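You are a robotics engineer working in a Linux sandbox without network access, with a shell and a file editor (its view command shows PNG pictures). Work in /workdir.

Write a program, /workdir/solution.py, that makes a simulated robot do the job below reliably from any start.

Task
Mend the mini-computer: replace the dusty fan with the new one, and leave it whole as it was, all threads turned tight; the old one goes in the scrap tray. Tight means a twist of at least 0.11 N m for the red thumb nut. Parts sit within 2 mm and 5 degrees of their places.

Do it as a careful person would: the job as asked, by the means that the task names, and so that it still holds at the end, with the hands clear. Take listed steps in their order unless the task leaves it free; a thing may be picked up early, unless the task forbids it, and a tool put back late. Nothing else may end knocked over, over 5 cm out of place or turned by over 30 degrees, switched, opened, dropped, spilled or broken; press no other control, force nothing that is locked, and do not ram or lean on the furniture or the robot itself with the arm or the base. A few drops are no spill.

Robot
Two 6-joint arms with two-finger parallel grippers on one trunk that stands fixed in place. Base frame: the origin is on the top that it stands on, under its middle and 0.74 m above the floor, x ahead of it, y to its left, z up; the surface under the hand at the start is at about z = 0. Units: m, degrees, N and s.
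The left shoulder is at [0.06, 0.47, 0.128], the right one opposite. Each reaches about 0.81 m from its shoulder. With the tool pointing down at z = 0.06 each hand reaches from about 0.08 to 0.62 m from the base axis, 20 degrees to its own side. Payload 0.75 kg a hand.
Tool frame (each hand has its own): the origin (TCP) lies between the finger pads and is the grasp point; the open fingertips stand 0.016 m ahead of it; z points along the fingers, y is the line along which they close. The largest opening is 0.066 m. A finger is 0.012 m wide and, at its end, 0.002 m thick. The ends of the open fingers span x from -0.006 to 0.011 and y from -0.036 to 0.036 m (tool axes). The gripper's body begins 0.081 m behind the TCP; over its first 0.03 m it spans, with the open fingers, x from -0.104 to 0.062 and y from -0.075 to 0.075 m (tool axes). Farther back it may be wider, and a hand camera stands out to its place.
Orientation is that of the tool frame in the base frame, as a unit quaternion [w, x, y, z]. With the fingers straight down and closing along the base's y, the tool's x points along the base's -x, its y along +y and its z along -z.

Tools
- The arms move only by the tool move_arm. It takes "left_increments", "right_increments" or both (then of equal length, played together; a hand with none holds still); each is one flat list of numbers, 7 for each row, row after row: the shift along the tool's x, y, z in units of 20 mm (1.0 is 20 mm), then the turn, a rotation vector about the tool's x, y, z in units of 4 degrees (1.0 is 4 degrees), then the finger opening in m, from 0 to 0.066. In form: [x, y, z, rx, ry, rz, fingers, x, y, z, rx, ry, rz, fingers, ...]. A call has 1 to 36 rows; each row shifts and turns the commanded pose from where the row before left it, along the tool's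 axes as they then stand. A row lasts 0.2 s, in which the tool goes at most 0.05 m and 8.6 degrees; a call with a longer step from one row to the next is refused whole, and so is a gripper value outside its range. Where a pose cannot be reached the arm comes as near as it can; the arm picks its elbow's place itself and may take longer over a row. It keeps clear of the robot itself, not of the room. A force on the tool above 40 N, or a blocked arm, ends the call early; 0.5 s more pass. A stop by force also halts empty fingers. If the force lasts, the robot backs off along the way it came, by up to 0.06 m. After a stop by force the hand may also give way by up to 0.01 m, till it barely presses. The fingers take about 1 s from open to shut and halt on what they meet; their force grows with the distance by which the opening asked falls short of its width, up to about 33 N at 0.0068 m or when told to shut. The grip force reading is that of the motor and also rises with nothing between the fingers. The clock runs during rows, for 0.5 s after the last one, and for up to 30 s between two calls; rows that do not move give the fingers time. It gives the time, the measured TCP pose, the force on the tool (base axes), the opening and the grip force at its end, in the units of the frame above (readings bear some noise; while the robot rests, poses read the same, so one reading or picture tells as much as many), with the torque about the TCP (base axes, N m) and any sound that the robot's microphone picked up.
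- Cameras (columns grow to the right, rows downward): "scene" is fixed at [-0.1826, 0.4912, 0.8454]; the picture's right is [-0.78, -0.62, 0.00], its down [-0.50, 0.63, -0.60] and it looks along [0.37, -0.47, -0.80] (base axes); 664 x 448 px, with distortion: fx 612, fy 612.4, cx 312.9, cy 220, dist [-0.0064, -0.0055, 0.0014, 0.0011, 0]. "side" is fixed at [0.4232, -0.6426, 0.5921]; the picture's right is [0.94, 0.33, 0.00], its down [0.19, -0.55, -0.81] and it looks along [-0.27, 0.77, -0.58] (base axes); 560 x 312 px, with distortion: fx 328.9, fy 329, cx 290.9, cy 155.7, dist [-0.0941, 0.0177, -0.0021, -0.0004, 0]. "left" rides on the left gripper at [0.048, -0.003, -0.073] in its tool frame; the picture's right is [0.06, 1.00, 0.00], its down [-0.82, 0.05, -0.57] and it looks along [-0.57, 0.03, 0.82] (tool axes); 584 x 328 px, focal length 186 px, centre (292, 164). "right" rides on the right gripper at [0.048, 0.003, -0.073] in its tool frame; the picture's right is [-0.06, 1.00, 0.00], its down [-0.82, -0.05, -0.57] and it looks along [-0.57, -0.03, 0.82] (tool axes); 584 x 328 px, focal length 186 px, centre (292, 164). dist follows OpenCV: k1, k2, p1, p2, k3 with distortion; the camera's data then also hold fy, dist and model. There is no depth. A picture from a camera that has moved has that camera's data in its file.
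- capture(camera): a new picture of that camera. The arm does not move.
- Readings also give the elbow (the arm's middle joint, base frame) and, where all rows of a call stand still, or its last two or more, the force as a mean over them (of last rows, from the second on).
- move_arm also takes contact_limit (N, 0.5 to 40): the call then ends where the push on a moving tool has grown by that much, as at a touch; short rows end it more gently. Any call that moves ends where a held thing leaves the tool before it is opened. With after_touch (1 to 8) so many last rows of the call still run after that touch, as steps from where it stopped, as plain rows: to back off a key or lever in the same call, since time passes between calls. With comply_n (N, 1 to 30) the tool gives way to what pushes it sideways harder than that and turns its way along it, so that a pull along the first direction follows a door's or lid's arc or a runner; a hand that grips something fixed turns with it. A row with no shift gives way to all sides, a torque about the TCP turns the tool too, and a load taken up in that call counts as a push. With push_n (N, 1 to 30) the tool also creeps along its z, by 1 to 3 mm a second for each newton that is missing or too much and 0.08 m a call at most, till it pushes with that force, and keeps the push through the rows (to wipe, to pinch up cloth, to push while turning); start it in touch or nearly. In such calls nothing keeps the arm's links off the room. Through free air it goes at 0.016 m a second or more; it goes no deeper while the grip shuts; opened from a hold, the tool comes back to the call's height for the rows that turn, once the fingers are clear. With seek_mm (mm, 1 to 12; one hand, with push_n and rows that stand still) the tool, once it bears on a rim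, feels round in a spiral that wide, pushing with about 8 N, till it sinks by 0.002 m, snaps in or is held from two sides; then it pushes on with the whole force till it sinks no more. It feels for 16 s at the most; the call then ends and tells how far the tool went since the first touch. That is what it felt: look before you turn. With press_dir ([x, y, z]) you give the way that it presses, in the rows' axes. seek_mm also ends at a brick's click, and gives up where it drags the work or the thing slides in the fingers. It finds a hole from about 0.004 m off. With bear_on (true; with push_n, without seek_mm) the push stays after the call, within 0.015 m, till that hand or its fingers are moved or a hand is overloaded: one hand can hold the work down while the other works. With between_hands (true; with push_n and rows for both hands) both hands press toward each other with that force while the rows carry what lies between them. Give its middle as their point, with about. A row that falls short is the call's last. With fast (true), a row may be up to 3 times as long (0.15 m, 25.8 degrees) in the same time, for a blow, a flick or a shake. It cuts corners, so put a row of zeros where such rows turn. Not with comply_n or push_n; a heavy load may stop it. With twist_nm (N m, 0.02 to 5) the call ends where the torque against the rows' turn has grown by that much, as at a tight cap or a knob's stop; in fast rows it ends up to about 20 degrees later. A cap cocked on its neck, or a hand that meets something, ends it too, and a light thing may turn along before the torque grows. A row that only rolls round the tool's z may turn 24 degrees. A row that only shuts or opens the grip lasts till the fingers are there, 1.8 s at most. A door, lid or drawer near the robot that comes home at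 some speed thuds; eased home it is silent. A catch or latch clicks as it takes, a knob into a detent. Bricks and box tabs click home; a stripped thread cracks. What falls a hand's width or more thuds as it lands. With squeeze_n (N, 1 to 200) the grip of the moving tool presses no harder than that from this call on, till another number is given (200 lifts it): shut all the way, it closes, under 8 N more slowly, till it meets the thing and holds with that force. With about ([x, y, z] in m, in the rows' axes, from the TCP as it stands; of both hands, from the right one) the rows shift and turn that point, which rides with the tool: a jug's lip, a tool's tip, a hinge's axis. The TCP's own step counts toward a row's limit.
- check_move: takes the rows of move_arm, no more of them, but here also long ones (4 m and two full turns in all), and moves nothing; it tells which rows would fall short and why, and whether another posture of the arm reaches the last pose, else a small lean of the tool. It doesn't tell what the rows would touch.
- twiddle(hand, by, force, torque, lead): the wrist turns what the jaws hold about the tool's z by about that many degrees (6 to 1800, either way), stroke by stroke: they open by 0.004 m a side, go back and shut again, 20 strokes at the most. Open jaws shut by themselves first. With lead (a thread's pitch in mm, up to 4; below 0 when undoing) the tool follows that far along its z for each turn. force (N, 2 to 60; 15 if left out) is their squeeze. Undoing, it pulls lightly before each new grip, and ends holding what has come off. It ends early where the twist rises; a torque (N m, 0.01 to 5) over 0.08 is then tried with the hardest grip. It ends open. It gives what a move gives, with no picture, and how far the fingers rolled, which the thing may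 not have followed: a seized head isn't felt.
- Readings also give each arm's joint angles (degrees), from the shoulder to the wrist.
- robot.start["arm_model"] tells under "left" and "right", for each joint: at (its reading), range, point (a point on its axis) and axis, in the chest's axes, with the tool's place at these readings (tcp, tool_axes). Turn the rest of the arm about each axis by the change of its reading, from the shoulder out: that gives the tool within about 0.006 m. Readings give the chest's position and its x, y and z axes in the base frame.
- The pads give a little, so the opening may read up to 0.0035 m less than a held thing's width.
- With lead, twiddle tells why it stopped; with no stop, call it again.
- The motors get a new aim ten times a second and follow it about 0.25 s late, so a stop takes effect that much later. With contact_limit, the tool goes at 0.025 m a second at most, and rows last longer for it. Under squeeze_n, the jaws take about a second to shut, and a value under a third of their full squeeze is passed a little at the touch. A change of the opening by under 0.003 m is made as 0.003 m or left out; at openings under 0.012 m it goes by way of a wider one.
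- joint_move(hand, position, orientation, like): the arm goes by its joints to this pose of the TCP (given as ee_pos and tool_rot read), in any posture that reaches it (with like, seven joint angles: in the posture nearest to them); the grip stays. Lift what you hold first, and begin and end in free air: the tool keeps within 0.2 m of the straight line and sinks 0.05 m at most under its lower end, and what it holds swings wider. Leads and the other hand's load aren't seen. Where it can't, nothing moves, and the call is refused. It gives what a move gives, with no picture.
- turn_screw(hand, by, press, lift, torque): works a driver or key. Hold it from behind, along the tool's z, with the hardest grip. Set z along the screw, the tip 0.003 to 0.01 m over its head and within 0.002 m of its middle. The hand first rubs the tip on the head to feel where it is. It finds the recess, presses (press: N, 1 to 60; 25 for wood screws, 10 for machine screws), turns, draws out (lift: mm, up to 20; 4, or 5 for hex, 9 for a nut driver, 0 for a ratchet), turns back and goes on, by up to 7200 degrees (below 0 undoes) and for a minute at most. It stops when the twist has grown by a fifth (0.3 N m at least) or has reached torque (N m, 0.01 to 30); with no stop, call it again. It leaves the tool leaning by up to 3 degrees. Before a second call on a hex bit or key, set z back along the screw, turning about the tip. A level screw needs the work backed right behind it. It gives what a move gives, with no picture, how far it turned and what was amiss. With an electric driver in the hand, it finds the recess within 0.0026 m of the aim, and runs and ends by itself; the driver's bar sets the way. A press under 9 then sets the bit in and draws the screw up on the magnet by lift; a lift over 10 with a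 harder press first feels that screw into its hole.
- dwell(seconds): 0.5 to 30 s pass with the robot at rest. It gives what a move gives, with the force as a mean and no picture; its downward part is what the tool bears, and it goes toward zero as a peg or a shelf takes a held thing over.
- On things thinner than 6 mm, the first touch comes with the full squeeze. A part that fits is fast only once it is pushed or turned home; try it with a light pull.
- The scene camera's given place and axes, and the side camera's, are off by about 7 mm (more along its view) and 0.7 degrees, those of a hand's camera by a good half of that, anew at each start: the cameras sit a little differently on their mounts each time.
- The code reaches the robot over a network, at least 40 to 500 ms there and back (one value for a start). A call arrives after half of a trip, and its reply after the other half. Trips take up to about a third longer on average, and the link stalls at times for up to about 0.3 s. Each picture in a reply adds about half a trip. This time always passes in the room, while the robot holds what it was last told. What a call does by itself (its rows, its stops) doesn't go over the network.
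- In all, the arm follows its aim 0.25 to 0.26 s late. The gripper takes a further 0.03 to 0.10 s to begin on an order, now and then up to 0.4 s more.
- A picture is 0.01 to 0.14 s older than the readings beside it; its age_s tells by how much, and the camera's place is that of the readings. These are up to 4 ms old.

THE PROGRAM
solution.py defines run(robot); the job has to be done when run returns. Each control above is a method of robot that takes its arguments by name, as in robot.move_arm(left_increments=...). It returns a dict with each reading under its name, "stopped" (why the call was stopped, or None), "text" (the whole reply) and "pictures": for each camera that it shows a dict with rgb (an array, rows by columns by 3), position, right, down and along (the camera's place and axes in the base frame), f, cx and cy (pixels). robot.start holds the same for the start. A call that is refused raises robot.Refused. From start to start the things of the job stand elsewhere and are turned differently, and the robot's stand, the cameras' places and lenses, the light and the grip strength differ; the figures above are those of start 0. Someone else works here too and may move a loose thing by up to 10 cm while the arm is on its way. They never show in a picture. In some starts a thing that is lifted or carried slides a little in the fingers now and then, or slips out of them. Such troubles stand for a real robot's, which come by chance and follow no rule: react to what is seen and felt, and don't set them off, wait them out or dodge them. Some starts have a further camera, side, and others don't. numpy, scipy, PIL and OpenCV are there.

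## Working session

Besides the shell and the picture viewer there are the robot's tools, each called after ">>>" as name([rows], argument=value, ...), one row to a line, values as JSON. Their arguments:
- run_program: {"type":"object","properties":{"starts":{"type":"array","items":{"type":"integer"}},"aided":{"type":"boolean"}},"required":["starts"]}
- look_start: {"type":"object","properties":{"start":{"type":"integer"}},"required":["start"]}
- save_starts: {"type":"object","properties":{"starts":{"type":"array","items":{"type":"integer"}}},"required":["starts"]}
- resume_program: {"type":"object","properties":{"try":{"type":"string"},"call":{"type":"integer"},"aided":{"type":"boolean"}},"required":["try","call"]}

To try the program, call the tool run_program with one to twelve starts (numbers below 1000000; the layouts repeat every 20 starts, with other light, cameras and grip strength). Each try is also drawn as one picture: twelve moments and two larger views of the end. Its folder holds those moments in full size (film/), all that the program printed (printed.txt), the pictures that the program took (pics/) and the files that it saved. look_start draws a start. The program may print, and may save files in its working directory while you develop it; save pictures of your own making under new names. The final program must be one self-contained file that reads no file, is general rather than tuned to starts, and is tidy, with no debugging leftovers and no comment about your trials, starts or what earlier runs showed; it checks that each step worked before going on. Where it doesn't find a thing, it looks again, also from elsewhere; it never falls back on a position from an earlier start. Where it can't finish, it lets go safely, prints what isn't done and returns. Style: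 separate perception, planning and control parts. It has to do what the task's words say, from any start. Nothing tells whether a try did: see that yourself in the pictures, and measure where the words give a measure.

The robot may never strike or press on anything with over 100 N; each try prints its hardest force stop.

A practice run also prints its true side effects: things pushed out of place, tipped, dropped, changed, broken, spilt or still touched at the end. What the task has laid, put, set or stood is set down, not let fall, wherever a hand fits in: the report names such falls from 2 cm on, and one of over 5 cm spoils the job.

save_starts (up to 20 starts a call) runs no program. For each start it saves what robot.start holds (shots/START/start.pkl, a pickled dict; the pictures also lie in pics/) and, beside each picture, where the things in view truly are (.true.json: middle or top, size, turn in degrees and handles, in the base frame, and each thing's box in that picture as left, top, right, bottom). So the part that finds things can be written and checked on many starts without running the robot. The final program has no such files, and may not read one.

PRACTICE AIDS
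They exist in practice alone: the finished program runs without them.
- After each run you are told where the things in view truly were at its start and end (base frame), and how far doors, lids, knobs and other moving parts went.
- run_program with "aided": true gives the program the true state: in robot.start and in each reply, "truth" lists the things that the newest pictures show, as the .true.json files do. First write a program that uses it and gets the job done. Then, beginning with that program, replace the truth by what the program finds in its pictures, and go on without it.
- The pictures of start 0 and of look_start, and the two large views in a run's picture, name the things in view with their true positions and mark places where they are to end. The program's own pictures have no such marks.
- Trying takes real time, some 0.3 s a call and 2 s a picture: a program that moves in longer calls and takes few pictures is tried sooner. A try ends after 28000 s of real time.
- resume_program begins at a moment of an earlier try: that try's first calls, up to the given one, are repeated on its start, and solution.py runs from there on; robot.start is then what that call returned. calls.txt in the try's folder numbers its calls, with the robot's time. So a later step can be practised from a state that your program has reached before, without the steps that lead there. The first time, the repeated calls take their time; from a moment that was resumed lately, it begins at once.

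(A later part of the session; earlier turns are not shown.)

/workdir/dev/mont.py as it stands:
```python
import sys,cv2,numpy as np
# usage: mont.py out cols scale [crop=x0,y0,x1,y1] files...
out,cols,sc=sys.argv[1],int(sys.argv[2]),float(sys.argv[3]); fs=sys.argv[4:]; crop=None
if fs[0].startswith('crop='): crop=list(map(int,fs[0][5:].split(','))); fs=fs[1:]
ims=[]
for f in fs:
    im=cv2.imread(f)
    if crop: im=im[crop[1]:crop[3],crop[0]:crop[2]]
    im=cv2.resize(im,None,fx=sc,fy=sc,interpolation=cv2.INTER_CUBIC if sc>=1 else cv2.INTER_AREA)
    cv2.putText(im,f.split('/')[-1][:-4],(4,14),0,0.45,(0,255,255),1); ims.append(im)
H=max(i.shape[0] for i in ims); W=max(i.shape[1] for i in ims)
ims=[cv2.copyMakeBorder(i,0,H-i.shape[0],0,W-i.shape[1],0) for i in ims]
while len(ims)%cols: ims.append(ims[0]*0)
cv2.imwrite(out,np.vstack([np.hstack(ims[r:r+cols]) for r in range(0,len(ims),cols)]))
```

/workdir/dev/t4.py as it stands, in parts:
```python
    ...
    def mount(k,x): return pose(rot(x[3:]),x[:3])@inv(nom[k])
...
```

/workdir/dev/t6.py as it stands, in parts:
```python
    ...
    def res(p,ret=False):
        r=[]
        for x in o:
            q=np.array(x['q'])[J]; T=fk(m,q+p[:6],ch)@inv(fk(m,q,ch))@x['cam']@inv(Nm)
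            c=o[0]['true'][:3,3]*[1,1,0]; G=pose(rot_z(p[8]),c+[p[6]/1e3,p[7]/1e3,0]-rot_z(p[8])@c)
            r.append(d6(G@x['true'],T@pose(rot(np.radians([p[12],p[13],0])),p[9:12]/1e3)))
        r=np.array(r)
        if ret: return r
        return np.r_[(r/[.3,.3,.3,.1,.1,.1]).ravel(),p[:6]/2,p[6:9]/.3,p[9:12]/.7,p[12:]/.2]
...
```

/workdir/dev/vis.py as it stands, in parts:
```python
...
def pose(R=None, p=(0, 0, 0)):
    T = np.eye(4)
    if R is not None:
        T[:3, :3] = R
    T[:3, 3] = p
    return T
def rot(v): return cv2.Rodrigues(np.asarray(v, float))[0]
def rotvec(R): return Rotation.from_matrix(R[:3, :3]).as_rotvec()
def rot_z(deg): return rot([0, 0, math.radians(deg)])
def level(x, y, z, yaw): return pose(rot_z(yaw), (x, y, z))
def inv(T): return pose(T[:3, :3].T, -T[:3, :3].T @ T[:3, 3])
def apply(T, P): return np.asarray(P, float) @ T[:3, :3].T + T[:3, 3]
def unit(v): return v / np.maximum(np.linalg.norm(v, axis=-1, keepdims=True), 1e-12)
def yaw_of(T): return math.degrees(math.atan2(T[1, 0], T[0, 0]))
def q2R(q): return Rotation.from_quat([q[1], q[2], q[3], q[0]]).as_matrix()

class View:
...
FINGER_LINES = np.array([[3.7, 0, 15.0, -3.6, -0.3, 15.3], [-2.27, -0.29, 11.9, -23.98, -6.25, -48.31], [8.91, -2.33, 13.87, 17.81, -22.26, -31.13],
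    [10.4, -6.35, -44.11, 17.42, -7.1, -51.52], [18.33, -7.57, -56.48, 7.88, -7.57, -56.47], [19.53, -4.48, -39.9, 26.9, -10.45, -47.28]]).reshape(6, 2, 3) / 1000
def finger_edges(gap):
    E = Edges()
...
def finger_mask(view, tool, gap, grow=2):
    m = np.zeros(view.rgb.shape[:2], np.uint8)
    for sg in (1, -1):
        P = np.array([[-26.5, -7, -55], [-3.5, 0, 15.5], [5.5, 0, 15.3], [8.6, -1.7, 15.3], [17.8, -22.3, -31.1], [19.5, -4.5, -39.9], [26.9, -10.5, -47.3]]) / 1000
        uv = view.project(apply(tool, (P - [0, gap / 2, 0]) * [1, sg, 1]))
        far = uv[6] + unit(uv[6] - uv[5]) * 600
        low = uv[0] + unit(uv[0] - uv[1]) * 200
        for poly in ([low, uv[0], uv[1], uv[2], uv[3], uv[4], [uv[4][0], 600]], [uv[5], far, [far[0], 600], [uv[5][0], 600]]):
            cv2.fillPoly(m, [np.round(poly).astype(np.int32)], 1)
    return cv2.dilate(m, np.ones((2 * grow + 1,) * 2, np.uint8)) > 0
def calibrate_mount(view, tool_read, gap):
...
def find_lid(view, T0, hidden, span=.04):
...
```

```bash
cd /workdir/dev; tail -n 75 ../runs/004_start8/out.txt | grep -v "^left\|^chest\|^go\|elbow" | cut -c1-300 | head -30; cat > kin.py <<'EOF'
from vis import *
JOINTS=[0,1,3,4,5,6]
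class Chain:
    def __init__(s,m,chest):
        s.at=np.radians(m['at'])[JOINTS]; s.axis=unit(np.array(m['axis'])[JOINTS]); s.point=np.array(m['point'])[JOINTS]+chest
        U,_,V=np.linalg.svd(np.array(m['tool_axes']).T); s.home=pose(U@V,np.array(m['tcp'])+chest)
    def fk(s,q,jac=False):
        T=np.eye(4); A=[];P=[]
        for a,p,d in zip(s.axis,s.point,q-s.at):
            A.append(T[:3,:3]@a); P.append(apply(T,p)); R=rot(a*d); T=T@pose(R,p-R@p)
        T=T@s.home
        if not jac: return T
        A=np.array(A); return T,np.vstack([np.cross(A,T[:3,3]-np.array(P)).T,A.T])
    def ik(s,T,q):
        q=np.array(q,float)
        for i in range(30):
            F,J=s.fk(q,True); e=np.r_[T[:3,3]-F[:3,3],rotvec(T@inv(F))]
            d=np.linalg.solve(J.T@J+1e-7*np.eye(6),J.T@e); q+=d*min(1,.3/max(1e-9,np.abs(d).max()))
            if np.abs(e).max()<1e-6: break
        return q
EOF
cat > t7.py <<'EOF'
from kin import *
import pickle,sys
np.set_printoptions(precision=2,suppress=True,linewidth=200,formatter={'float':lambda x:'%5.2f'%x})
for st in (8,):
    L=pickle.load(open(f'../runs/004_start{st}/log.pkl','rb')); s0=L[0][1]; ch=Chain(s0['arm_model']['right'],np.array(s0['chest position'])); qc=None
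    for tag,r in L[3:]:
        q=np.radians(r['right_joint angles'])[JOINTS]; T=pose(q2R(r['right_tool_rot']),r['right_ee_pos']); q=ch.ik(T,q)
        if 'cmd' in r: Tc=pose(r['cmd'][2],r['cmd'][1]); qn=ch.ik(Tc,q); dq=qn-(qn if qc is None else qc); qc=qn; print('   step',np.degrees(dq))
        print(tag[0],r['t'],np.degrees(q-qc),(T-Tc)[:3,3]*1000)
EOF
python3 t7.py | awk 'NR<60 || NR>98'
```

```text
t: 182.1
right_ee_pos: [0.2175, 0.0337, 0.0995]
right_tool_rot: [-0.015, -0.588, 0.809, -0.013]
right_contact_force: [-2.6, -6.5, -4.8]
right_moment: [0.26, -0.16, 0.0]
right_finger_gap: 0.0661
right_finger_force: 0.2
right_joint angles: [72.7, 39.4, 0.0, 54.9, -0.2, 88.0, 0.7]
right hand would fall short: row 1, 2 (row 1: the arm is stretched; short by 0.055 m and 0.0 degrees; no clear posture reaches the last pose from here)
every row is in reach dict_keys(['stopped', 'text', 'every row is in reach', 'pictures'])
   step [ 0.00  0.00  0.00  0.00  0.00  0.00]
g 7.3 [ 0.36 -0.79  0.73 -0.66 -0.03  0.82] [-1.30 -3.30  1.80]
   step [-0.00  2.30  4.80  0.00 -7.10 -0.00]
g 8.5 [ 0.36 -0.80 -0.21 -0.66  0.18  0.57] [-0.10  0.90  6.60]
d 9.7 [ 0.36 -0.76 -0.08 -0.66  0.02  0.57] [-0.10  0.80  5.70]
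d 10.9 [ 0.36 -0.67 -0.14 -0.69  0.15  0.58] [-0.10  0.60  5.40]
d 12.2 [ 0.33 -0.70 -0.06 -0.69  0.10  0.56] [ 0.00  0.30  5.20]
d 14.9 [ 0.28 -0.60 -0.08 -0.61  0.11  0.48] [ 0.10  0.30  4.60]
d 17.6 [ 0.23 -0.65  0.08 -0.52 -0.08  0.39] [ 0.10  0.10  4.10]
d 20.3 [ 0.21 -0.54  0.03 -0.54  0.02  0.38] [ 0.30 -0.10  3.60]
d 23.0 [ 0.19 -0.53  0.08 -0.54 -0.03  0.36] [ 0.40 -0.20  3.30]
d 31.7 [ 0.20 -0.41  0.10 -0.56 -0.01  0.39] [ 0.30 -0.40  2.40]
d 40.5 [ 0.20 -0.38  0.15 -0.57 -0.10  0.39] [ 0.30 -0.40  1.90]
   step [-0.00  1.75 -2.53 -0.00  0.78  0.00]
g 41.4 [ 0.17 -0.79  0.80 -0.54 -0.50  0.34] [-0.10 -2.24  1.70]
d 42.6 [ 0.17 -0.72  0.69 -0.54 -0.45  0.34] [ 0.00 -1.84  1.80]
d 43.8 [ 0.15 -0.69  0.56 -0.54 -0.35  0.32] [ 0.20 -1.54  2.20]
d 46.6 [ 0.15 -0.65  0.45 -0.54 -0.29  0.32] [ 0.30 -1.24  2.40]
d 49.3 [ 0.17 -0.60  0.38 -0.54 -0.27  0.33] [ 0.30 -0.94  2.40]
   step [ 0.00 -1.75  2.53  0.00 -0.78 -0.00]
g 50.2 [ 0.14  1.19 -0.54 -0.49  0.26  0.30] [ 1.00  1.10 -5.70]
d 51.4 [ 0.13  1.12 -0.38 -0.49  0.17  0.29] [ 0.90  0.60 -6.00]
d 52.6 [ 0.15  1.10 -0.39 -0.49  0.20  0.31] [ 0.80  0.60 -5.80]
d 55.4 [ 0.13  1.05 -0.32 -0.49  0.18  0.30] [ 0.80  0.30 -5.80]
d 58.1 [ 0.14  1.01 -0.27 -0.49  0.18  0.30] [ 0.70  0.10 -5.70]
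   step [ 0.86  0.01 -0.01  0.00  0.00  0.86]
g 59.0 [-0.07  1.00 -0.16 -0.56 -0.01 -0.04] [ 2.32 -0.30 -6.20]
d 60.2 [ 0.01  0.95  0.01 -0.56 -0.13  0.04] [ 1.62 -0.60 -6.70]
d 61.5 [ 0.02  0.93  0.04 -0.56 -0.14  0.05] [ 1.52 -0.70 -6.70]
d 64.2 [ 0.04  0.89  0.10 -0.56 -0.16  0.07] [ 1.32 -0.90 -6.70]
d 66.9 [ 0.05  0.84  0.14 -0.56 -0.14  0.07] [ 1.22 -1.10 -6.50]
   step [-0.86 -0.01  0.01 -0.00 -0.00 -0.86]
g 67.8 [ 0.21  0.75  0.25 -0.47 -0.24  0.30] [-0.20 -0.90 -6.40]
d 69.0 [ 0.15  0.74  0.23 -0.47 -0.22  0.24] [ 0.20 -1.00 -6.30]
d 70.2 [ 0.14  0.73  0.20 -0.47 -0.18  0.22] [ 0.30 -1.00 -6.10]
d 73.0 [ 0.09  0.69  0.14 -0.47 -0.08  0.24] [ 0.60 -1.10 -5.50]
d 75.7 [ 0.11  0.62  0.18 -0.54 -0.14  0.29] [ 0.70 -1.10 -5.20]
   step [ 0.00 -0.96 -1.68 -0.00  2.64  0.00]
g 76.7 [ 0.11  0.96  0.74 -0.56 -0.30  0.21] [ 0.10 -3.30 -10.30]
d 77.9 [ 0.07  0.88  0.55 -0.56 -0.03  0.17] [ 0.40 -3.30 -8.80]
d 79.2 [ 0.07  0.88  0.44 -0.56  0.07  0.23] [ 0.50 -3.10 -8.30]
d 81.9 [ 0.07  0.80  0.39 -0.54  0.04  0.23] [ 0.50 -2.70 -7.50]
d 84.6 [ 0.04  0.70  0.39 -0.51 -0.02  0.19] [ 0.70 -2.50 -6.80]
   step [-0.00  0.96  1.68  0.00 -2.64 -0.00]
g 85.5 [ 0.01 -0.23 -0.39 -0.47  0.80  0.15] [ 1.20 -1.00  3.50]
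d 86.8 [ 0.09 -0.24 -0.29 -0.54  0.62  0.11] [ 0.90 -0.80  3.10]
d 88.0 [ 0.04 -0.18 -0.27 -0.47  0.63  0.02] [ 1.00 -1.00  2.60]
d 90.7 [ 0.04 -0.22 -0.16 -0.47  0.56  0.02] [ 0.90 -1.30  2.30]
d 93.4 [ 0.09 -0.22 -0.11 -0.47  0.51  0.08] [ 0.50 -1.30  2.10]
   step [-0.00 25.59 -48.95 -0.00 23.36  0.00]
g 95.1 [ 0.02 -0.41  0.30 -0.41  0.13 -0.01] [ 0.70 -1.82  2.20]
   step [-0.00  0.33  7.06  0.00 -7.39 -0.00]
g 96.3 [ 0.10  0.17 -1.98 -0.43  1.42  0.10] [ 1.40  2.38  8.80]
d 97.5 [ 0.11  0.22 -1.68 -0.53  1.13  0.06] [ 1.50  2.18  6.70]
d 98.7 [ 0.08  0.29 -1.72 -0.46  1.20 -0.06] [ 1.50  2.08  6.30]
d 99.9 [ 0.12  0.24 -1.56 -0.46  1.08 -0.02] [ 1.10  1.98  5.90]
d 102.7 [ 0.07  0.39 -1.72 -0.48  1.26  0.09] [ 1.60  1.78  5.40]
d 105.4 [ 0.11  0.38 -1.62 -0.57  1.25  0.13] [ 1.50  1.48  5.00]
d 108.1 [ 0.10  0.43 -1.51 -0.57  1.08  0.12] [ 1.60  1.58  3.90]
j 182.1 [ 0.16  1.50 -2.55 -0.17  3.31  0.14] [-1.50 -1.92 -0.50]
   step [ 0.00 -0.34 -3.23 -0.00  3.57  0.00]
g 183.0 [ 0.14  1.89  0.47 -0.17 -0.09  0.22] [-1.30 -1.72 -19.90]
d 186.7 [ 0.11  1.77  0.44 -0.14 -0.10  0.18] [-1.00 -1.62 -18.60]
d 190.4 [ 0.15  1.71  0.38 -0.21 -0.06  0.23] [-1.10 -1.42 -17.70]
d 194.2 [ 0.13  1.63  0.37 -0.19 -0.14  0.21] [-0.90 -1.12 -17.00]
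```

```bash
cd /workdir/dev; python3 t7.py | awk 'NR>=60 && NR<=98' | awk '/step/ || /^g/ || NR%2==0'; sed -i 's/for st in (8,)/for st in (0,)/' t7.py; echo; python3 t7.py | tail -n 45 | grep -A1 "step\|^j" | grep -v '^--'
```

```text
d 119.5 [ 0.04  0.61 -1.55 -0.44  1.12 -0.11] [ 1.70  1.48  2.40]
   step [-0.00  2.70 -4.83 -0.00  2.13  0.00]
g 129.2 [ 0.03  0.08 -0.54 -0.51  0.55  0.04] [ 1.40 -0.36  2.10]
d 130.4 [ 0.04  0.20 -0.75 -0.51  0.65  0.04] [ 1.50  0.04  2.10]
d 134.3 [ 0.07  0.15 -0.66 -0.48  0.45  0.08] [ 1.20  0.54  2.10]
   step [ 0.00 -2.70  4.83  0.00 -2.13 -0.00]
g 138.0 [ 0.09  2.87 -1.92 -0.47  1.12  0.04] [ 1.40  1.68 -16.60]
d 139.2 [ 0.08  2.72 -1.72 -0.47  1.06  0.04] [ 1.30  1.18 -16.30]
d 143.1 [ 0.10  2.57 -1.57 -0.54  0.98  0.06] [ 1.30  0.98 -15.60]
   step [ 0.65  0.01 -0.02  0.00  0.01  0.65]
g 146.8 [-0.15  2.50 -1.33 -0.46  0.90 -0.29] [ 3.02 -0.22 -16.20]
d 148.0 [-0.14  2.46 -1.30 -0.46  0.91 -0.28] [ 2.92 -0.32 -16.00]
d 151.9 [-0.14  2.28 -1.15 -0.43  0.78 -0.19] [ 2.82 -0.32 -15.10]
   step [-0.65 -0.01  0.02 -0.00 -0.01 -0.65]
g 155.6 [ 0.27  2.22 -1.21 -0.44  0.89  0.29] [-0.80  0.68 -14.30]
d 156.8 [ 0.26  2.13 -1.09 -0.51  0.78  0.29] [-0.50  0.58 -14.00]
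d 160.7 [ 0.21  2.04 -1.05 -0.51  0.82  0.24] [-0.10  0.18 -13.40]
   step [ 0.00 -0.28 -2.37 -0.00  2.65  0.00]
g 164.4 [ 0.16  2.16 -0.48 -0.46  0.38  0.17] [ 0.00 -0.32 -17.50]
d 165.6 [ 0.16  2.15 -0.60 -0.46  0.52  0.17] [ 0.00 -0.32 -16.70]
d 169.6 [ 0.16  1.99 -0.72 -0.51  0.53  0.17] [ 0.30  0.08 -14.70]
   step [-0.00  0.28  2.37  0.00 -2.65 -0.00]
g 173.2 [ 0.16  1.64 -0.96 -0.53  0.71  0.19] [ 0.50  0.28 -10.20]
d 174.4 [ 0.16  1.62 -0.86 -0.53  0.64  0.19] [ 0.40  0.18 -10.50]
d 178.4 [ 0.16  1.54 -0.74 -0.53  0.59  0.19] [ 0.40 -0.12 -10.40]

   step [-0.00  2.71 -4.84 -0.00  2.14  0.00]
g 120.9 [ 0.07 -0.39  0.10 -0.30  0.08  0.23] [ 0.20 -0.56  3.10]
   step [ 0.00 -2.71  4.84  0.00 -2.14 -0.00]
g 128.8 [ 0.08  2.16 -1.02 -0.40  0.44  0.19] [ 1.00  0.98 -14.70]
   step [ 0.65  0.01 -0.02  0.00  0.01  0.65]
g 136.8 [-0.11  1.77 -0.63 -0.45  0.35 -0.08] [ 2.52 -0.52 -13.10]
   step [-0.65 -0.01  0.02 -0.00 -0.01 -0.65]
g 144.8 [ 0.25  1.65 -0.70 -0.37  0.47  0.35] [-0.90  0.48 -11.60]
   step [ 0.00 -0.28 -2.38 -0.00  2.66  0.00]
g 152.8 [ 0.13  1.75 -0.13 -0.42  0.12  0.38] [ 0.10 -0.62 -15.50]
   step [-0.00  0.28  2.38  0.00 -2.66 -0.00]
g 160.8 [ 0.04  1.23 -1.05 -0.28  0.60  0.20] [ 1.00  1.18 -5.90]
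j 168.8 [ 0.02  1.13 -2.21  0.20  3.08  0.24] [-1.60 -2.22  1.20]
   step [ 0.00 -0.33 -3.24 -0.00  3.57  0.00]
g 169.6 [-0.02  1.43  0.88  0.20 -0.32  0.21] [-1.30 -2.32 -17.80]
```

```bash
cd /workdir/dev; sed "s/@x\['cam'\]@inv(Nm)$/@x['read']/" t6.py > t6b.py; python3 t6b.py | grep raw | sed 's/.*res/res/' > /tmp/a; python3 t6.py | grep raw | sed 's/.*res/res/' > /tmp/b; paste /tmp/a /tmp/b; python3 - <<'EOF'
from vis import *
import pickle
np.set_printoptions(precision=2,suppress=True,linewidth=200)
O=pickle.load(open('kin.pkl','rb'))
o=[x for x in O if x['start']==0 and x['hand']=='right']
N0=inv(o[0]['read'])@o[0]['cam']
for x in o[:12]:
    N=inv(x['read'])@x['cam']; print(N[:3,3]*1000, np.degrees(rotvec(N@inv(N0))), (x['true']-x['read'])[:3,3]*1000)
EOF
```

```text
res [0.2  0.21 0.19 0.09 0.09 0.04]	res [0.19 0.31 0.19 0.08 0.08 0.03]
res [0.4  0.36 0.22 0.11 0.15 0.09]	res [0.38 0.31 0.26 0.11 0.17 0.07]
res [0.43 0.58 0.77 0.23 0.16 0.07]	res [0.47 0.62 0.6  0.17 0.16 0.06]
res [0.34 0.69 0.37 0.33 0.11 0.06]	res [0.38 0.65 0.37 0.3  0.11 0.03]
res [0.37 0.15 0.26 0.1  0.1  0.06]	res [0.38 0.24 0.26 0.09 0.1  0.04]
res [0.53 0.47 1.03 0.15 0.49 0.07]	res [0.57 0.47 1.05 0.12 0.5  0.07]
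res [0.32 0.28 0.28 0.1  0.11 0.08]	res [0.34 0.23 0.28 0.06 0.11 0.04]
res [0.37 0.31 0.52 0.22 0.12 0.06]	res [0.35 0.32 0.54 0.21 0.12 0.03]
res [0.29 0.19 0.57 0.07 0.08 0.08]	res [0.22 0.22 0.33 0.05 0.05 0.03]
res [0.32 0.28 0.31 0.09 0.13 0.05]	res [0.26 0.21 0.3  0.08 0.11 0.04]
[ 47.68   2.69 -73.43] [0. 0. 0.] [-4.92 10.16 -5.31]
[ 47.77   2.12 -73.09] [-0.09  0.03 -0.03] [-4.5   9.53 -4.86]
[ 47.59   2.39 -73.29] [-0.1  -0.02 -0.12] [-4.38  9.82 -4.67]
[ 47.3    2.64 -72.97] [-0.   -0.02 -0.03] [-4.49  9.17 -4.86]
[ 47.59   3.33 -73.16] [-0.03  0.01 -0.02] [-4.72  9.08 -4.95]
[ 47.34   3.37 -73.25] [-0.06 -0.04 -0.1 ] [-4.69  8.86 -4.93]
[ 47.16   2.79 -73.36] [-0.01  0.04 -0.02] [-4.22  9.35 -4.67]
[ 48.09   2.38 -73.26] [-0.08 -0.01 -0.05] [-4.84  9.45 -4.71]
[ 48.35   2.69 -73.12] [-0.12  0.03 -0.04] [-4.82  9.46 -4.89]
[ 47.96   3.14 -73.34] [-0.17  0.06 -0.01] [-4.94  9.08 -4.89]
[ 48.2    2.59 -73.26] [-0.02  0.01 -0.12] [-4.77  9.53 -4.84]
[ 48.04   2.64 -73.21] [-0.04 -0.04 -0.11] [-4.69  9.44 -4.61]
```

```bash
cd /workdir/dev; python3 - <<'EOF'
s=open('vis.py').read()
s=s.replace(".reshape(6, 2, 3) / 1000\n",".reshape(6, 2, 3) / 1000 + [-.0003, 0, .0009]\n").replace("[26.9, -10.5, -47.3]]) / 1000","[26.9, -10.5, -47.3]]) / 1000 + [-.0003, 0, .0009]")
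open('vis.py','w').write(s)
EOF
cat > arm.py <<'EOF'
import pickle
LOG=[]; OUT=open('out.txt','w')
np.set_printoptions(precision=2, suppress=True, linewidth=220)
def log(*a): print(*a,file=OUT,flush=True)
OPEN=0.066
def down(x,y,z,yaw): return pose(rot_z(yaw)@np.diag([-1.,1,-1]),(x,y,z))
def d6(A,B): return np.r_[(A-B)[:3,3]*1000,np.degrees(rotvec(A@inv(B)))]
class Arm:
    PLAY=np.radians([0.25,1.6,1.0,1.0,0.7,0.9])
    def __init__(s,robot,side):
        s.robot,s.side=robot,side; st=robot.start
        s.chain=Chain(st['arm_model'][side],np.array(st['chest position'])) if 'arm_model' in st else None
        s.offset=np.zeros(6); s.cov=np.diag(np.radians([1.3,.6,.6,3,1.5,2.7])**2)
        s.read(st); s.cmd=s.q.copy(); s.up=s.PLAY/2; s.dn=s.PLAY/2; s.grip=OPEN; s.mount=None; s.calls=0
    def read(s,r):
        s.reply=r; s.reading=pose(q2R(r[s.side+'_tool_rot']),r[s.side+'_ee_pos'])
        s.q=s.chain.ik(s.reading,np.radians(r[s.side+'_joint angles'])[JOINTS]); s.gap=r[s.side+'_finger_gap']; s.force=np.array(r[s.side+'_contact_force'])
        s.tool=s.chain.fk(s.q+s.offset)
    def call(s,name,**kw):
        r=getattr(s.robot,name)(**kw); LOG.append((name,s.side,kw,{k:v for k,v in r.items()}))
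        if 't' in r: s.read(r)
        return r
    def solve(s,T,roll=None):
        d=T[:3,3]-s.chain.point[0]; sg=s.chain.axis[0][2]
        q=np.radians([sg*math.degrees(math.atan2(d[1],d[0])),20,75,0,85,0])
        F=s.chain.fk(q); q[5]=rotvec(inv(F)@T)[2]*np.sign(s.chain.axis[5]@s.chain.home[:3,2])
        q=s.chain.ik(T,q)
        return q-s.offset
    def rows(s,c0,c1,grip,step):
        A,B=s.chain.fk(c0),s.chain.fk(c1)
        n=max(1,math.ceil(np.linalg.norm((A-B)[:3,3])/step),math.ceil(np.degrees(np.abs(c1-c0)[[0,5]].sum())/7),math.ceil(np.degrees(np.linalg.norm(rotvec(inv(A)@B)))/7))
        out=[]; P=A
        for i in range(1,n+1):
            T=s.chain.fk(c0+(c1-c0)*i/n); T[:3,3]=A[:3,3]+(B-A)[:3,3]*i/n
            D=inv(P)@T; P=T
            out.append([*(D[:3,3]/.02),*(np.degrees(rotvec(D))/4),grip])
        return out
    def send(s,rows,**kw):
        for i in range(0,len(rows),36):
            r=s.call('move_arm',**{s.side+'_increments':[float(x) for row in rows[i:i+36] for x in row]},**kw)
            if r['stopped']: log('STOPPED',r['stopped']); break
        return r
    def drive(s,dc,step=.025,hold=2,**kw):
        q0=s.q.copy()
        r=s.send(s.rows(s.cmd,s.cmd+dc,s.grip,step)+[[0]*6+[s.grip]]*hold,**kw)
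        s.cmd=s.cmd+dc; moved=s.q-q0; slack=dc-moved
        s.up=np.clip(s.up-slack,0,None); s.dn=np.clip(s.dn+slack,0,None)
        thr=np.radians(.12)
        fw=(moved>thr)&(dc>0); bw=(moved<-thr)&(dc<0)
        s.up[fw]=0; s.dn[bw]=0; s.dn[fw]=s.PLAY[fw]; s.up[bw]=s.PLAY[bw]
        s.up=np.minimum(s.up,s.PLAY); s.dn=np.minimum(s.dn,s.PLAY)
        return r
    def nudge(s,d,boost=0,**kw):
        tol=np.radians(.03)
        return s.drive(np.where(d>tol,d+s.up+boost,np.where(d<-tol,d-s.dn-boost,0)),**kw)
    def goto(s,T,tol=(.002,.003,1.),tries=4,verbose=False,**kw):
        goal=s.solve(T); boost=np.zeros(6)
        for i in range(tries):
            e=d6(T,s.tool)
            if np.hypot(*e[:2])<tol[0]*1000 and abs(e[2])<tol[1]*1000 and np.linalg.norm(e[3:])<tol[2]: break
            d=goal-s.q; q0=s.q.copy(); c0=s.cmd.copy()
            r=s.nudge(d,boost,**kw)
            stuck=(np.abs(d)>np.radians(.06))&((s.q-q0)*np.sign(d)<.3*np.abs(d))
            boost=np.where(stuck,boost+s.PLAY*.08,0)
            if verbose: log('   want',np.degrees(d),'dc',np.degrees(s.cmd-c0),'got',np.degrees(s.q-q0),'err',d6(T,s.tool))
            if r['stopped']: break
        log(s.side,'goto',T[:3,3]*1000,'n',i,'err',d6(T,s.tool),'t',s.reply['t'])
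    def fingers(s,g,hold=1,**kw):
        s.grip=g; r=s.send([[0]*6+[g]]*hold,**kw); log(s.side,'fingers',g,'gap',s.gap,r[s.side+'_finger_force']); return r
    def look(s):
        r=s.call('capture',camera=s.side); v=View(r['pictures'][s.side]); s.truth={t['name']:t for t in r.get('truth',[])}
        if s.mount is None:
            s.mount,f=calibrate_mount(v,s.reading,s.gap); log('mount',f['share'],s.mount[:3,3]*1000)
        v.T=s.tool@s.mount; v.hidden=finger_mask(v,s.tool,s.gap); v.tool=s.tool.copy()
        LOG[-1][3]['view']=dict(T=v.T,tool=v.tool,gap=s.gap,mount=s.mount)
        return v
    def learn_level(s,T):
        """T: pose, as seen, of a thing that truly stands level on the table"""
        F,J=s.chain.fk(s.q+s.offset,True); r=T[:3,3]-F[:3,3]
        H=np.vstack([J[2]+r[1]*J[3]-r[0]*J[4],J[3],J[4]])
        z=np.r_[-T[2,3],np.cross(T[:3,2],[0,0,1])[:2]]
        P=s.cov+np.eye(6)*np.radians(.05)**2; K=P@H.T@np.linalg.inv(H@P@H.T+np.diag([.0005,.002,.002])**2)
        s.offset=s.offset+K@z; s.cov=(np.eye(6)-K@H)@P; s.tool=s.chain.fk(s.q+s.offset)
        return s.tool@inv(F)@T
def truth_pose(st,name):
    t=[t for t in st['truth'] if t['name']==name][0]; return level(*t['centre'][:2],0,t['yaw'])
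def show(a,*names):
    for n in names:
        if n in a.truth: log('  truth',n,a.truth[n]['centre'],a.truth[n]['yaw'],a.truth[n]['tilt'])
def brief(r): return ' | '.join(l for l in r['text'].split('\n') if not l.startswith(('left_','right_','chest')))
def see_lid(a,T,wide=False):
    v=a.look()
    f=find_lid(v,T,v.hidden,.04 if wide else .008); T=a.learn_level(f['T'])
    log('lid %.2f %d'%(f['share'],f['count']),T[:3,3]*1000,np.degrees(rotvec(T)),'off',np.degrees(a.offset)); return T
EOF
cat > build.sh <<'EOF'
cat vis.py <(tail -n +2 kin.py) arm.py $1 > ../solution.py
EOF
cat > e4.py <<'EOF'
def run(robot):
    try:
        L,R=Arm(robot,'left'),Arm(robot,'right')
        L.goto(down(.25,.40,.22,0),tries=1); a=R
        C=truth_pose(robot.start,'mini-computer'); yaw=yaw_of(C); nut=apply(C,(.04,0,0))
        a.goto(down(nut[0],nut[1],.16,72),tries=1); C=see_lid(a,C,True)
        for z in (.11,.09):
            a.goto(C@down(.04,0,z,72-yaw),tol=(.0004,.001,.5),tries=8,verbose=True); C=see_lid(a,C)
        a.fingers(.034,3)
        a.goto(C@down(.04,0,.071,72-yaw),tol=(.0004,.001,.5),tries=8,verbose=True,step=.008); C=see_lid(a,C)
        a.goto(C@down(.04,0,.071,72-yaw),tol=(.0004,.001,.5),tries=8,verbose=True,step=.008)
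        for k in range(6):
            r=a.call('twiddle',hand=a.side,by=-360,lead=-1.0,torque=0.5); log(brief(r)); log('gap',a.gap,'q',np.degrees(a.q),'in lid',(inv(C)@a.tool)[:3,3]*1000)
            C=see_lid(a,C); show(a,'mini-computer','red thumb nut')
            if a.gap<.022: break
    finally: pickle.dump(LOG,open('log.pkl','wb'))
EOF
bash build.sh e4.py
```

```text
(no output)
```

>>> run_program(starts=[0], aided=true)

```text
start 0: the program ran to its end; ended at 98 s after 41 calls; force stops 0; side effects: pc nut is still touched; picture: runs/005_start0/film.png
truly, at the start (base frame, m): mini-computer middle [0.189, 0.007, 0.029], turned -31.0 degrees; new fan middle [0.368, -0.213, 0.014], turned -68.0 degrees; finned lid middle [0.189, 0.007, 0.046], turned -31.0 degrees; red thumb nut middle [0.223, -0.014, 0.058], turned -31.0 degrees; scrap top [0.265, 0.32, 0.004], turned -103.0 degrees; scrap tray middle [0.265, 0.32, 0.014], turned -103.0 degrees; mini-computer leaflet middle [0.52, 0.062, 0.133], turned -89.0 degrees; new parts tray middle [0.292, -0.18, 0.008], turned -76.0 degrees
truly, at the end (base frame, m): mini-computer middle [0.189, 0.007, 0.029], turned -31.0 degrees; new fan middle [0.368, -0.213, 0.014], turned -68.0 degrees; finned lid middle [0.188, 0.007, 0.046], turned -31.0 degrees; red thumb nut middle [0.223, -0.014, 0.058], turned 116.0 degrees; scrap top [0.265, 0.32, 0.004], turned -103.0 degrees; new parts tray middle [0.292, -0.18, 0.008], turned -76.0 degrees; scrap tray middle [0.265, 0.32, 0.014], turned -103.0 degrees; mini-computer leaflet middle [0.52, 0.062, 0.133], turned -89.0 degrees
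```

```bash
cd /workdir/runs; cat $(ls -d */ | tail -1)out.txt
```

```text
left goto [250. 400. 220.] n 0 err [ 2.5  -0.1  -0.8   0.57 -0.23  0.34] t 2.8
right goto [223.29 -13.6  160.  ] n 0 err [-2.11  0.6   1.2   0.29  0.78 -0.18] t 6.0
mount 0.93 [ 47.85   3.35 -79.48]
lid 1.00 233 [199.72   5.42   0.39] [ -0.02   0.01 -31.25] off [ 0.    0.38  0.07 -1.   -2.7   0.13]
   want [-1.33  1.26  6.56  1.83 -5.56 -1.06] dc [-1.58  1.26  6.56  2.83 -5.56 -1.06] got [-1.34  1.52  6.23  2.79 -5.19 -1.26] err [ 2.97 -1.26  0.5  -0.06 -0.99 -0.02]
   want [ 0.01 -0.26  0.33 -0.96 -0.37  0.2 ] dc [ 0.   -1.86  0.33 -1.96 -0.37  1.1 ] got [-0.01 -0.03  0.48 -1.87 -0.59  1.1 ] err [-3.08  1.12  2.66  0.46  0.79  0.75]
   want [ 0.02 -0.23 -0.15  0.91  0.22 -0.9 ] dc [ 0.   -0.36 -1.15  1.91  0.92 -1.8 ] got [-0.05 -0.08 -0.53  1.82  0.94 -1.88] err [ 2.66 -0.16 -0.78  0.11 -1.   -0.75]
   want [ 0.07 -0.15  0.39 -0.9  -0.71  0.98] dc [ 0.26 -0.15  1.39 -1.9  -1.41  1.88] got [ 0.03 -0.17  0.67 -1.78 -1.4   1.76] err [-3.48  0.11  1.28 -0.09  0.96  0.65]
   want [ 0.03  0.02 -0.28  0.88  0.69 -0.79] dc [ 0.03  0.   -1.28  1.88  1.39 -1.69] got [ 0.01 -0.13 -0.22  1.8   0.83 -1.74] err [ 2.97 -0.37 -0.95 -0.27 -0.86 -0.76]
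   want [ 0.03  0.14 -0.06 -0.92 -0.14  0.95] dc [ 0.    1.62 -0.06 -1.92 -0.84  1.85] got [ 0.02 -0.02 -0.3  -1.73 -0.48  1.75] err [-3.49 -1.12 -2.66 -0.41  1.01  0.66]
   want [ 0.01  0.16  0.24  0.81  0.34 -0.8 ] dc [ 0.    0.29  1.24  1.81  1.04 -1.7 ] got [ 0.01  0.02  0.3   1.7   1.05 -1.39] err [ 3.77  1.43 -0.97  0.27 -1.03 -0.43]
   want [ 0.    0.14 -0.06 -0.88 -0.71  0.59] dc [ 0.    0.4  -1.06 -1.88 -1.41  1.49] got [ 0.02  0.51 -0.45 -1.76 -1.11  1.11] err [-3.78 -1.79  1.1  -0.09  0.96  0.33]
right goto [233.94 -15.31 110.39] n 7 err [-3.78 -1.79  1.1  -0.09  0.96  0.33] t 15.8
lid 1.00 224 [199.48   5.62  -0.02] [  0.02   0.   -31.24] off [ 0.    0.38  0.07 -1.01 -2.68  0.1 ]
   want [ 0.02  0.53  2.88  0.89 -3.06 -0.46] dc [ 0.    0.53  3.88  1.89 -3.06 -1.36] got [ 0.01  0.37  3.21  1.8  -2.95 -0.96] err [ 3.42  0.64  0.27 -0.06 -0.92 -0.27]
   want [ 0.01  0.16 -0.33 -0.91 -0.1   0.5 ] dc [ 0.    0.16 -1.33 -1.91 -0.1   1.4 ] got [ 0.04  0.03 -0.21 -1.69 -0.52  1.3 ] err [-2.63 -0.02 -0.52 -0.13  0.86  0.58]
   want [-0.03  0.13 -0.12  0.79  0.41 -0.79] dc [ 0.    0.26 -0.12  1.79  1.11 -1.69] got [ 0.06  0.25 -0.1   1.4   0.73 -1.46] err [ 3.04  0.22  1.09  0.22 -0.72 -0.6 ]
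   want [-0.08 -0.12 -0.02 -0.61 -0.32  0.66] dc [-0.19 -1.72  0.   -1.61 -1.02  1.56] got [-0.05  0.02 -0.29 -1.4  -0.61  1.15] err [-3.03 -1.22 -0.21 -0.12  0.87  0.26]
   want [-0.03 -0.14  0.27  0.79  0.29 -0.49] dc [-0.03 -0.27  0.98  1.79  0.99 -1.39] got [-0.12  0.06  0.09  1.72  0.81 -1.38] err [ 2.61  0.15  0.72  0.17 -1.03 -0.58]
   want [ 0.09 -0.2   0.18 -0.92 -0.52  0.89] dc [ 0.34 -0.45  0.18 -1.92 -1.22  1.79] got [ 0.16 -0.23  0.26 -1.9  -0.86  1.94] err [-2.81  0.17  0.09  0.05  0.99  0.73]
   want [-0.07  0.03 -0.08  0.98  0.34 -1.04] dc [-0.32  1.63 -1.08  1.98  1.04 -1.94] got [-0.24  0.08 -0.49  2.12  0.96 -2.15] err [ 2.38 -0.66 -1.71 -0.17 -1.13 -0.67]
   want [ 0.17 -0.05  0.4  -1.15 -0.62  1.1 ] dc [ 0.42 -1.6   1.4  -2.15 -1.32  2.  ] got [ 0.18 -0.11  0.83 -1.9  -1.15  1.88] err [-2.22  0.99  1.61  0.1   0.74  0.57]
right goto [233.68 -15.16  89.98] n 7 err [-2.22  0.99  1.61  0.1   0.74  0.57] t 25.4
lid 1.00 216 [199.52   5.61   0.05] [  0.03   0.08 -31.3 ] off [ 0.    0.39  0.08 -1.07 -2.66  0.15]
right fingers 0.034 gap 0.0339 0.0
   want [-0.28  1.11  1.51  1.31 -2.49 -1.08] dc [-0.53  2.65  1.51  2.31 -2.49 -1.98] got [-0.23  0.32  1.94  2.08 -2.9  -1.7 ] err [ 2.76 -1.09 -4.55 -0.98 -0.41 -0.44]
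   want [-0.05  0.79 -0.43 -0.77  0.41  0.62] dc [-0.05  0.92 -1.43 -1.77  1.11  1.52] got [-0.17  1.08 -0.89 -1.28  1.03  1.1 ] err [-2.52  1.13  0.16  0.6   0.3   0.45]
   want [ 0.12 -0.29  0.45  0.51 -0.62 -0.48] dc [ 0.37 -1.89  1.45  1.51 -1.32 -1.38] got [ 0.12 -0.06  0.5   1.33 -0.74 -1.23] err [ 2.57 -0.93  2.2  -0.14 -0.79 -0.51]
   want [ 0.   -0.23 -0.05 -0.82  0.12  0.75] dc [ 0.   -0.36 -1.05 -1.82  0.82  1.65] got [-0.01 -0.05 -0.39 -1.55  0.6   1.63] err [-2.3   1.01 -0.17  0.54  0.55  0.67]
   want [ 0.01 -0.18  0.34  0.73 -0.48 -0.88] dc [ 0.   -0.44  1.34  1.73 -1.18 -1.78] got [ 0.01 -0.32  0.72  1.34 -1.11 -1.25] err [ 1.78 -1.15  0.7  -0.57 -0.4  -0.2 ]
   want [-0.01  0.14 -0.38 -0.61  0.63  0.38] dc [ 0.    1.74 -1.38 -1.61  1.33  1.28] got [ 0.06 -0.04 -0.39 -1.18  0.77  0.8 ] err [-1.19  0.69 -1.62  0.14  0.53  0.19]
   want [-0.06  0.18  0.01  0.57 -0.13 -0.43] dc [-0.24  0.31  0.    1.57 -0.83 -1.33] got [ 0.02 -0.04 -0.11  1.04 -0.37 -0.92] err [ 1.58 -2.39 -2.53 -0.71 -0.21 -0.45]
   want [-0.09  0.22  0.12 -0.47  0.24  0.5 ] dc [-0.11  0.48  1.01 -1.47  0.94  1.4 ] got [-0.11  0.47  0.14 -1.15  0.8   0.86] err [-1.5   3.03  2.2   1.01  0.32  0.19]
right goto [233.79 -15.24  70.99] n 7 err [-1.5   3.03  2.2   1.01  0.32  0.19] t 37.8
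lid 1.00 169 [199.13   5.46  -0.15] [  0.06  -0.04 -30.95] off [ 0.    0.37  0.11 -1.05 -2.63 -0.06]
   want [ 0.12 -0.27  0.04  0.54 -0.69 -0.37] dc [ 0.37 -1.87  0.04  1.54 -1.39 -1.27] got [ 0.11  0.03  0.19  1.25 -1.28 -0.91] err [ 1.73 -1.77  3.28 -0.38 -0.58 -0.31]
   want [ 0.01 -0.3  -0.15 -0.71  0.6   0.54] dc [ 0.   -0.43 -1.15 -1.71  1.3   1.44] got [ 0.06 -0.16 -0.73 -1.44  1.25  1.13] err [-2.05  0.25 -1.75  0.44  0.58  0.34]
   want [-0.05 -0.14  0.58  0.73 -0.65 -0.6 ] dc [-0.24 -0.14  1.58  1.73 -1.35 -1.5 ] got [-0.06 -0.33  1.29  1.57 -1.54 -1.34] err [ 2.63 -0.68  1.95 -0.63 -0.62 -0.47]
   want [ 0.01  0.19 -0.71 -0.84  0.89  0.74] dc [ 0.    1.79 -1.71 -1.84  1.59  1.64] got [-0.03 -0.02 -1.3  -1.5   1.57  1.39] err [-2.67  0.24 -4.69  0.12  0.63  0.5 ]
   want [ 0.04  0.21  0.58  0.66 -0.68 -0.65] dc [ 0.25  0.33  1.58  1.66 -1.38 -1.55] got [ 0.04  0.01  1.21  1.14 -1.39 -1.02] err [ 1.63 -0.09  1.44 -0.43 -0.33 -0.22]
   want [ 0.01  0.2  -0.63 -0.48  0.71  0.38] dc [ 0.    0.45 -1.63 -1.48  1.41  1.28] got [ 0.04  0.58 -1.23 -1.06  1.58  0.66] err [-1.35  0.97  0.22  0.81  0.28  0.09]
   want [-0.04 -0.38  0.6   0.57 -0.88 -0.29] dc [-0.24 -1.98  1.6   1.57 -1.58 -1.19] got [-0.08 -0.05  0.89  1.54 -1.26 -1.  ] err [ 2.82 -0.55  4.25 -0.11 -0.95 -0.37]
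   want [ 0.05 -0.33 -0.3  -0.97  0.38  0.71] dc [ 0.25 -0.46 -1.3  -1.97  1.08  1.61] got [-0.   -0.19 -0.53 -2.05  0.79  1.62] err [-3.64  1.76 -0.06  0.65  0.87  0.64]
right goto [233.37 -15.17  70.87] n 7 err [-3.64  1.76 -0.06  0.65  0.87  0.64] t 48.9
t: 97.6 | fingers rolled: -153.0 | strokes: 5 | stopped: the arm has no room for the strokes
gap 0.019 q [  70.08   28.69   78.88   -1.21   73.7  -175.12] in lid [39.66 -0.93 68.61]
lid 1.00 134 [198.36   4.84  -0.05] [  0.04   0.11 -29.49] off [ 0.    0.37  0.11 -1.12 -2.62 -1.54]
  truth mini-computer [0.189, 0.007, 0.029] -31.0 0
  truth red thumb nut [0.223, -0.014, 0.058] 116.0 0
```

```bash
cd /workdir/runs/005_start0; tail -n 4 calls.txt; ls film; python3 -c "
import pickle
L=pickle.load(open('log.pkl','rb'))
print([l for l in L if l[0]=='twiddle'][0][3]['text'])
print(L[-3][3]['text'])
"; python3 /workdir/dev/mont.py /workdir/pics/z.png 4 0.7 $(ls film/*.png | tail -n 8)
```

```text
38 47.5 s move_arm
39 48.9 s move_arm
40 97.6 s twiddle
41 97.6 s capture
00_0s.png
01_6s.png
02_11s.png
03_17s.png
04_23s.png
05_29s.png
06_29s.png
07_34s.png
08_40s.png
09_45s.png
10_98s.png
11_98s.png
t: 97.6
left_ee_pos: [0.2453, 0.4003, 0.2199]
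left_tool_rot: [0.001, 0.005, 1.0, -0.007]
left_contact_force: [0.6, 0.4, 0.3]
left_moment: [0.01, 0.03, -0.03]
left_finger_gap: 0.0659
left_finger_force: 0.0
left_joint angles: [19.9, -31.0, 0.0, 120.3, 0.8, 90.4, 19.3]
left_elbow: [-0.0371, 0.5048, 0.4161]
right_ee_pos: [0.2266, -0.0224, 0.0721]
right_tool_rot: [0.015, 0.841, 0.541, -0.003]
right_contact_force: [-0.7, -2.2, -0.3]
right_moment: [0.32, 0.1, -0.03]
right_finger_gap: 0.019
right_finger_force: 16.5
right_joint angles: [70.1, 28.7, 0.0, 78.9, -1.3, 73.6, -175.2]
right_elbow: [0.127, -0.2849, 0.363]
chest position: [0.0, -0.0002, 0.1278]
chest axes: [[1.0, 0.0, 0.0], [0.0, 1.0, 0.0], [0.0, 0.0, 1.0]]
fingers rolled: -153.0
strokes: 5
stopped: the arm has no room for the strokes
t: 48.9
left_ee_pos: [0.2456, 0.4008, 0.2202]
left_tool_rot: [-0.001, 0.003, 1.0, -0.007]
left_contact_force: [1.2, -0.8, 0.0]
left_mean force: [1.64, -0.76, 0.04]
left_moment: [0.01, -0.01, 0.0]
left_finger_gap: 0.0659
left_finger_force: 0.1
left_joint angles: [19.7, -30.8, 0.0, 120.1, 0.8, 90.6, 19.2]
left_elbow: [-0.0371, 0.5048, 0.4161]
right_ee_pos: [0.2308, -0.0234, 0.0748]
right_tool_rot: [-0.017, -0.581, 0.814, -0.012]
right_contact_force: [0.2, -1.4, -7.3]
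right_mean force: [-0.12, -1.95, -6.48]
right_moment: [0.27, -0.02, 0.01]
right_finger_gap: 0.0339
right_finger_force: 0.0
right_joint angles: [69.1, 29.3, 0.0, 77.3, -0.1, 75.8, -1.9]
right_elbow: [0.1311, -0.2837, 0.3601]
right joints allow a turn about the tool's z of: [170.0, -170.0]
chest position: [0.0, -0.0002, 0.1278]
chest axes: [[1.0, 0.0, 0.0], [0.0, 1.0, 0.0], [0.0, 0.0, 1.0]]
```

View /workdir/pics/z.png

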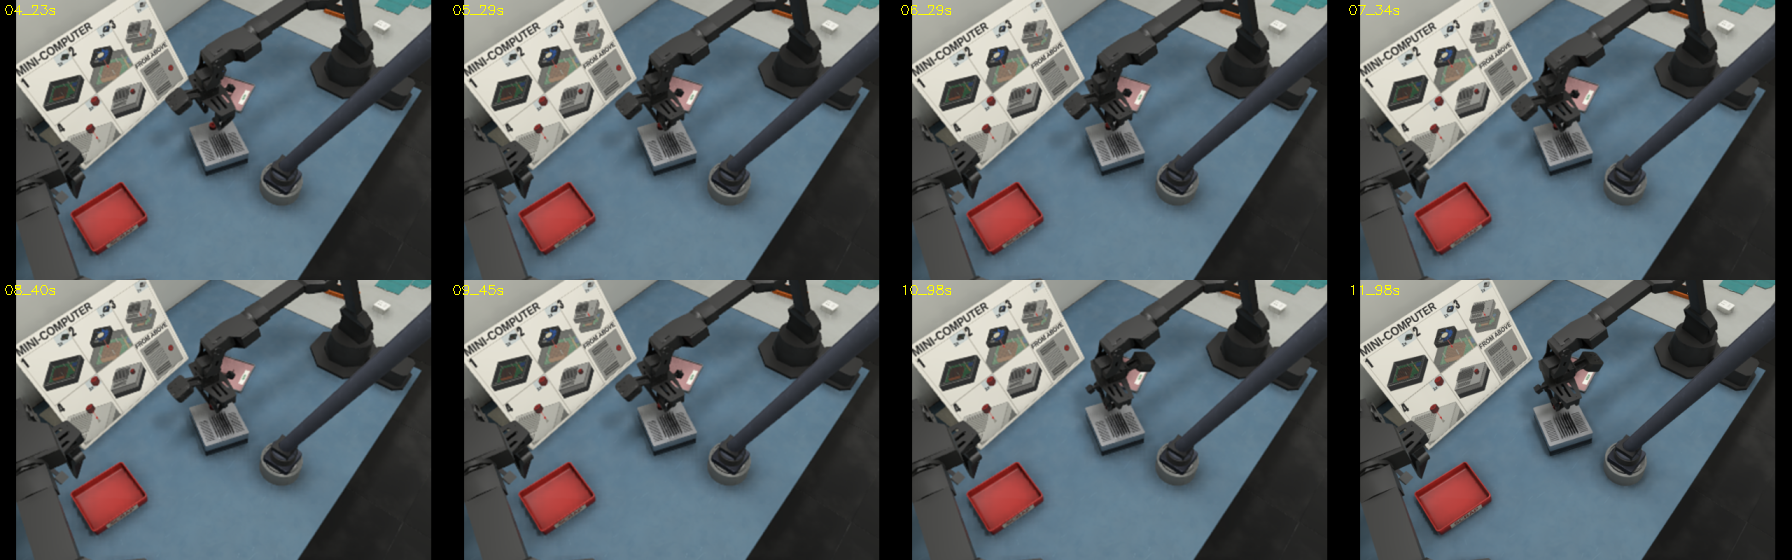

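```bash
cd /workdir/dev; python3 - <<'EOF'
s=open('arm.py').read()
s=s.replace("PLAY=np.radians([0.25,1.6,1.0,1.0,0.7,0.9])","PLAY=np.radians([0.15,1.6,0.45,0.06,0.06,0.06]); BOOST=np.radians([.04,.2,.1,.06,.06,.1])")
s=s.replace("            d=goal-s.q; q0","            d=s.correction(goal-s.q,tol); q0").replace("boost+s.PLAY*.08","boost+s.BOOST").replace("np.abs(d)>np.radians(.06)","np.abs(d)>np.radians(.03)").replace("tol=np.radians(.03)","tol=np.radians(.015)")
s=s.replace("    def goto(","""    def correction(s,d,tol):
        J=s.chain.fk(s.q+s.offset,True)[1]/np.array([tol[0],tol[0],tol[1],*np.radians([tol[2]]*3)])[:,None]
        e=J@d
        for use in ([3,4,5],[0,3,4,5],[2,3,4,5],[0,2,3,4,5]):
            x=np.linalg.lstsq(J[:,use],e,rcond=None)[0]
            if np.linalg.norm(e-J[:,use]@x)<.7:
                d=np.zeros(6); d[use]=x; break
        return d
    def goto(""")
open('arm.py','w').write(s)
EOF
cat > e4.py <<'EOF'
def run(robot):
    try:
        L,R=Arm(robot,'left'),Arm(robot,'right')
        L.goto(down(.25,.40,.22,0),tries=1); a=R
        C=truth_pose(robot.start,'mini-computer'); yaw=yaw_of(C); nut=apply(C,(.04,0,0))
        a.goto(down(nut[0],nut[1],.16,72),tries=1); C=see_lid(a,C,True)
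        for z in (.11,.09):
            a.goto(C@down(.04,0,z,72-yaw),tol=(.0004,.0015,.7),tries=8,verbose=True); C=see_lid(a,C)
        a.fingers(.034,3)
        a.goto(C@down(.04,0,.07,72-yaw),tol=(.0004,.0015,.7),tries=8,verbose=True,step=.008); C=see_lid(a,C)
        a.goto(C@down(.04,0,.07,72-yaw),tol=(.0004,.0015,.7),tries=8,verbose=True,step=.008)
        for by,kw in ((-20,dict(torque=.5)),(-60,dict(torque=.5)),(-120,{}),(-360,{}),(-720,{}),(-720,{}),(-720,{})):
            r=a.call('twiddle',hand=a.side,by=by,lead=-1.0,**kw); log(brief(r)); log('gap',a.gap,'q',np.degrees(a.q),'in lid',(inv(C)@a.tool)[:3,3]*1000)
            C=see_lid(a,C); show(a,'mini-computer','red thumb nut')
    finally: pickle.dump(LOG,open('log.pkl','wb'))
EOF
bash build.sh e4.py
```

```text
(no output)
```

>>> run_program(starts=[0], aided=true)

```text
start 0: the program ran to its end; ended at 231 s after 45 calls; force stops 0; side effects: pc nut is still touched; picture: runs/006_start0/film.png
truly, at the start (base frame, m): mini-computer middle [0.189, 0.007, 0.029], turned -31.0 degrees; new fan middle [0.368, -0.213, 0.014], turned -68.0 degrees; finned lid middle [0.189, 0.007, 0.046], turned -31.0 degrees; red thumb nut middle [0.223, -0.014, 0.058], turned -31.0 degrees; scrap top [0.265, 0.32, 0.004], turned -103.0 degrees; scrap tray middle [0.265, 0.32, 0.014], turned -103.0 degrees; mini-computer leaflet middle [0.52, 0.062, 0.133], turned -89.0 degrees; new parts tray middle [0.292, -0.18, 0.008], turned -76.0 degrees
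truly, at the end (base frame, m): mini-computer middle [0.189, 0.005, 0.029], turned -32.0 degrees; new fan middle [0.368, -0.213, 0.014], turned -68.0 degrees; finned lid middle [0.188, 0.005, 0.046], turned -32.0 degrees; red thumb nut middle [0.223, -0.016, 0.06], turned 56.0 degrees; scrap top [0.265, 0.32, 0.004], turned -103.0 degrees; new parts tray middle [0.292, -0.18, 0.008], turned -76.0 degrees; scrap tray middle [0.265, 0.32, 0.014], turned -103.0 degrees; mini-computer leaflet middle [0.52, 0.062, 0.133], turned -89.0 degrees
```

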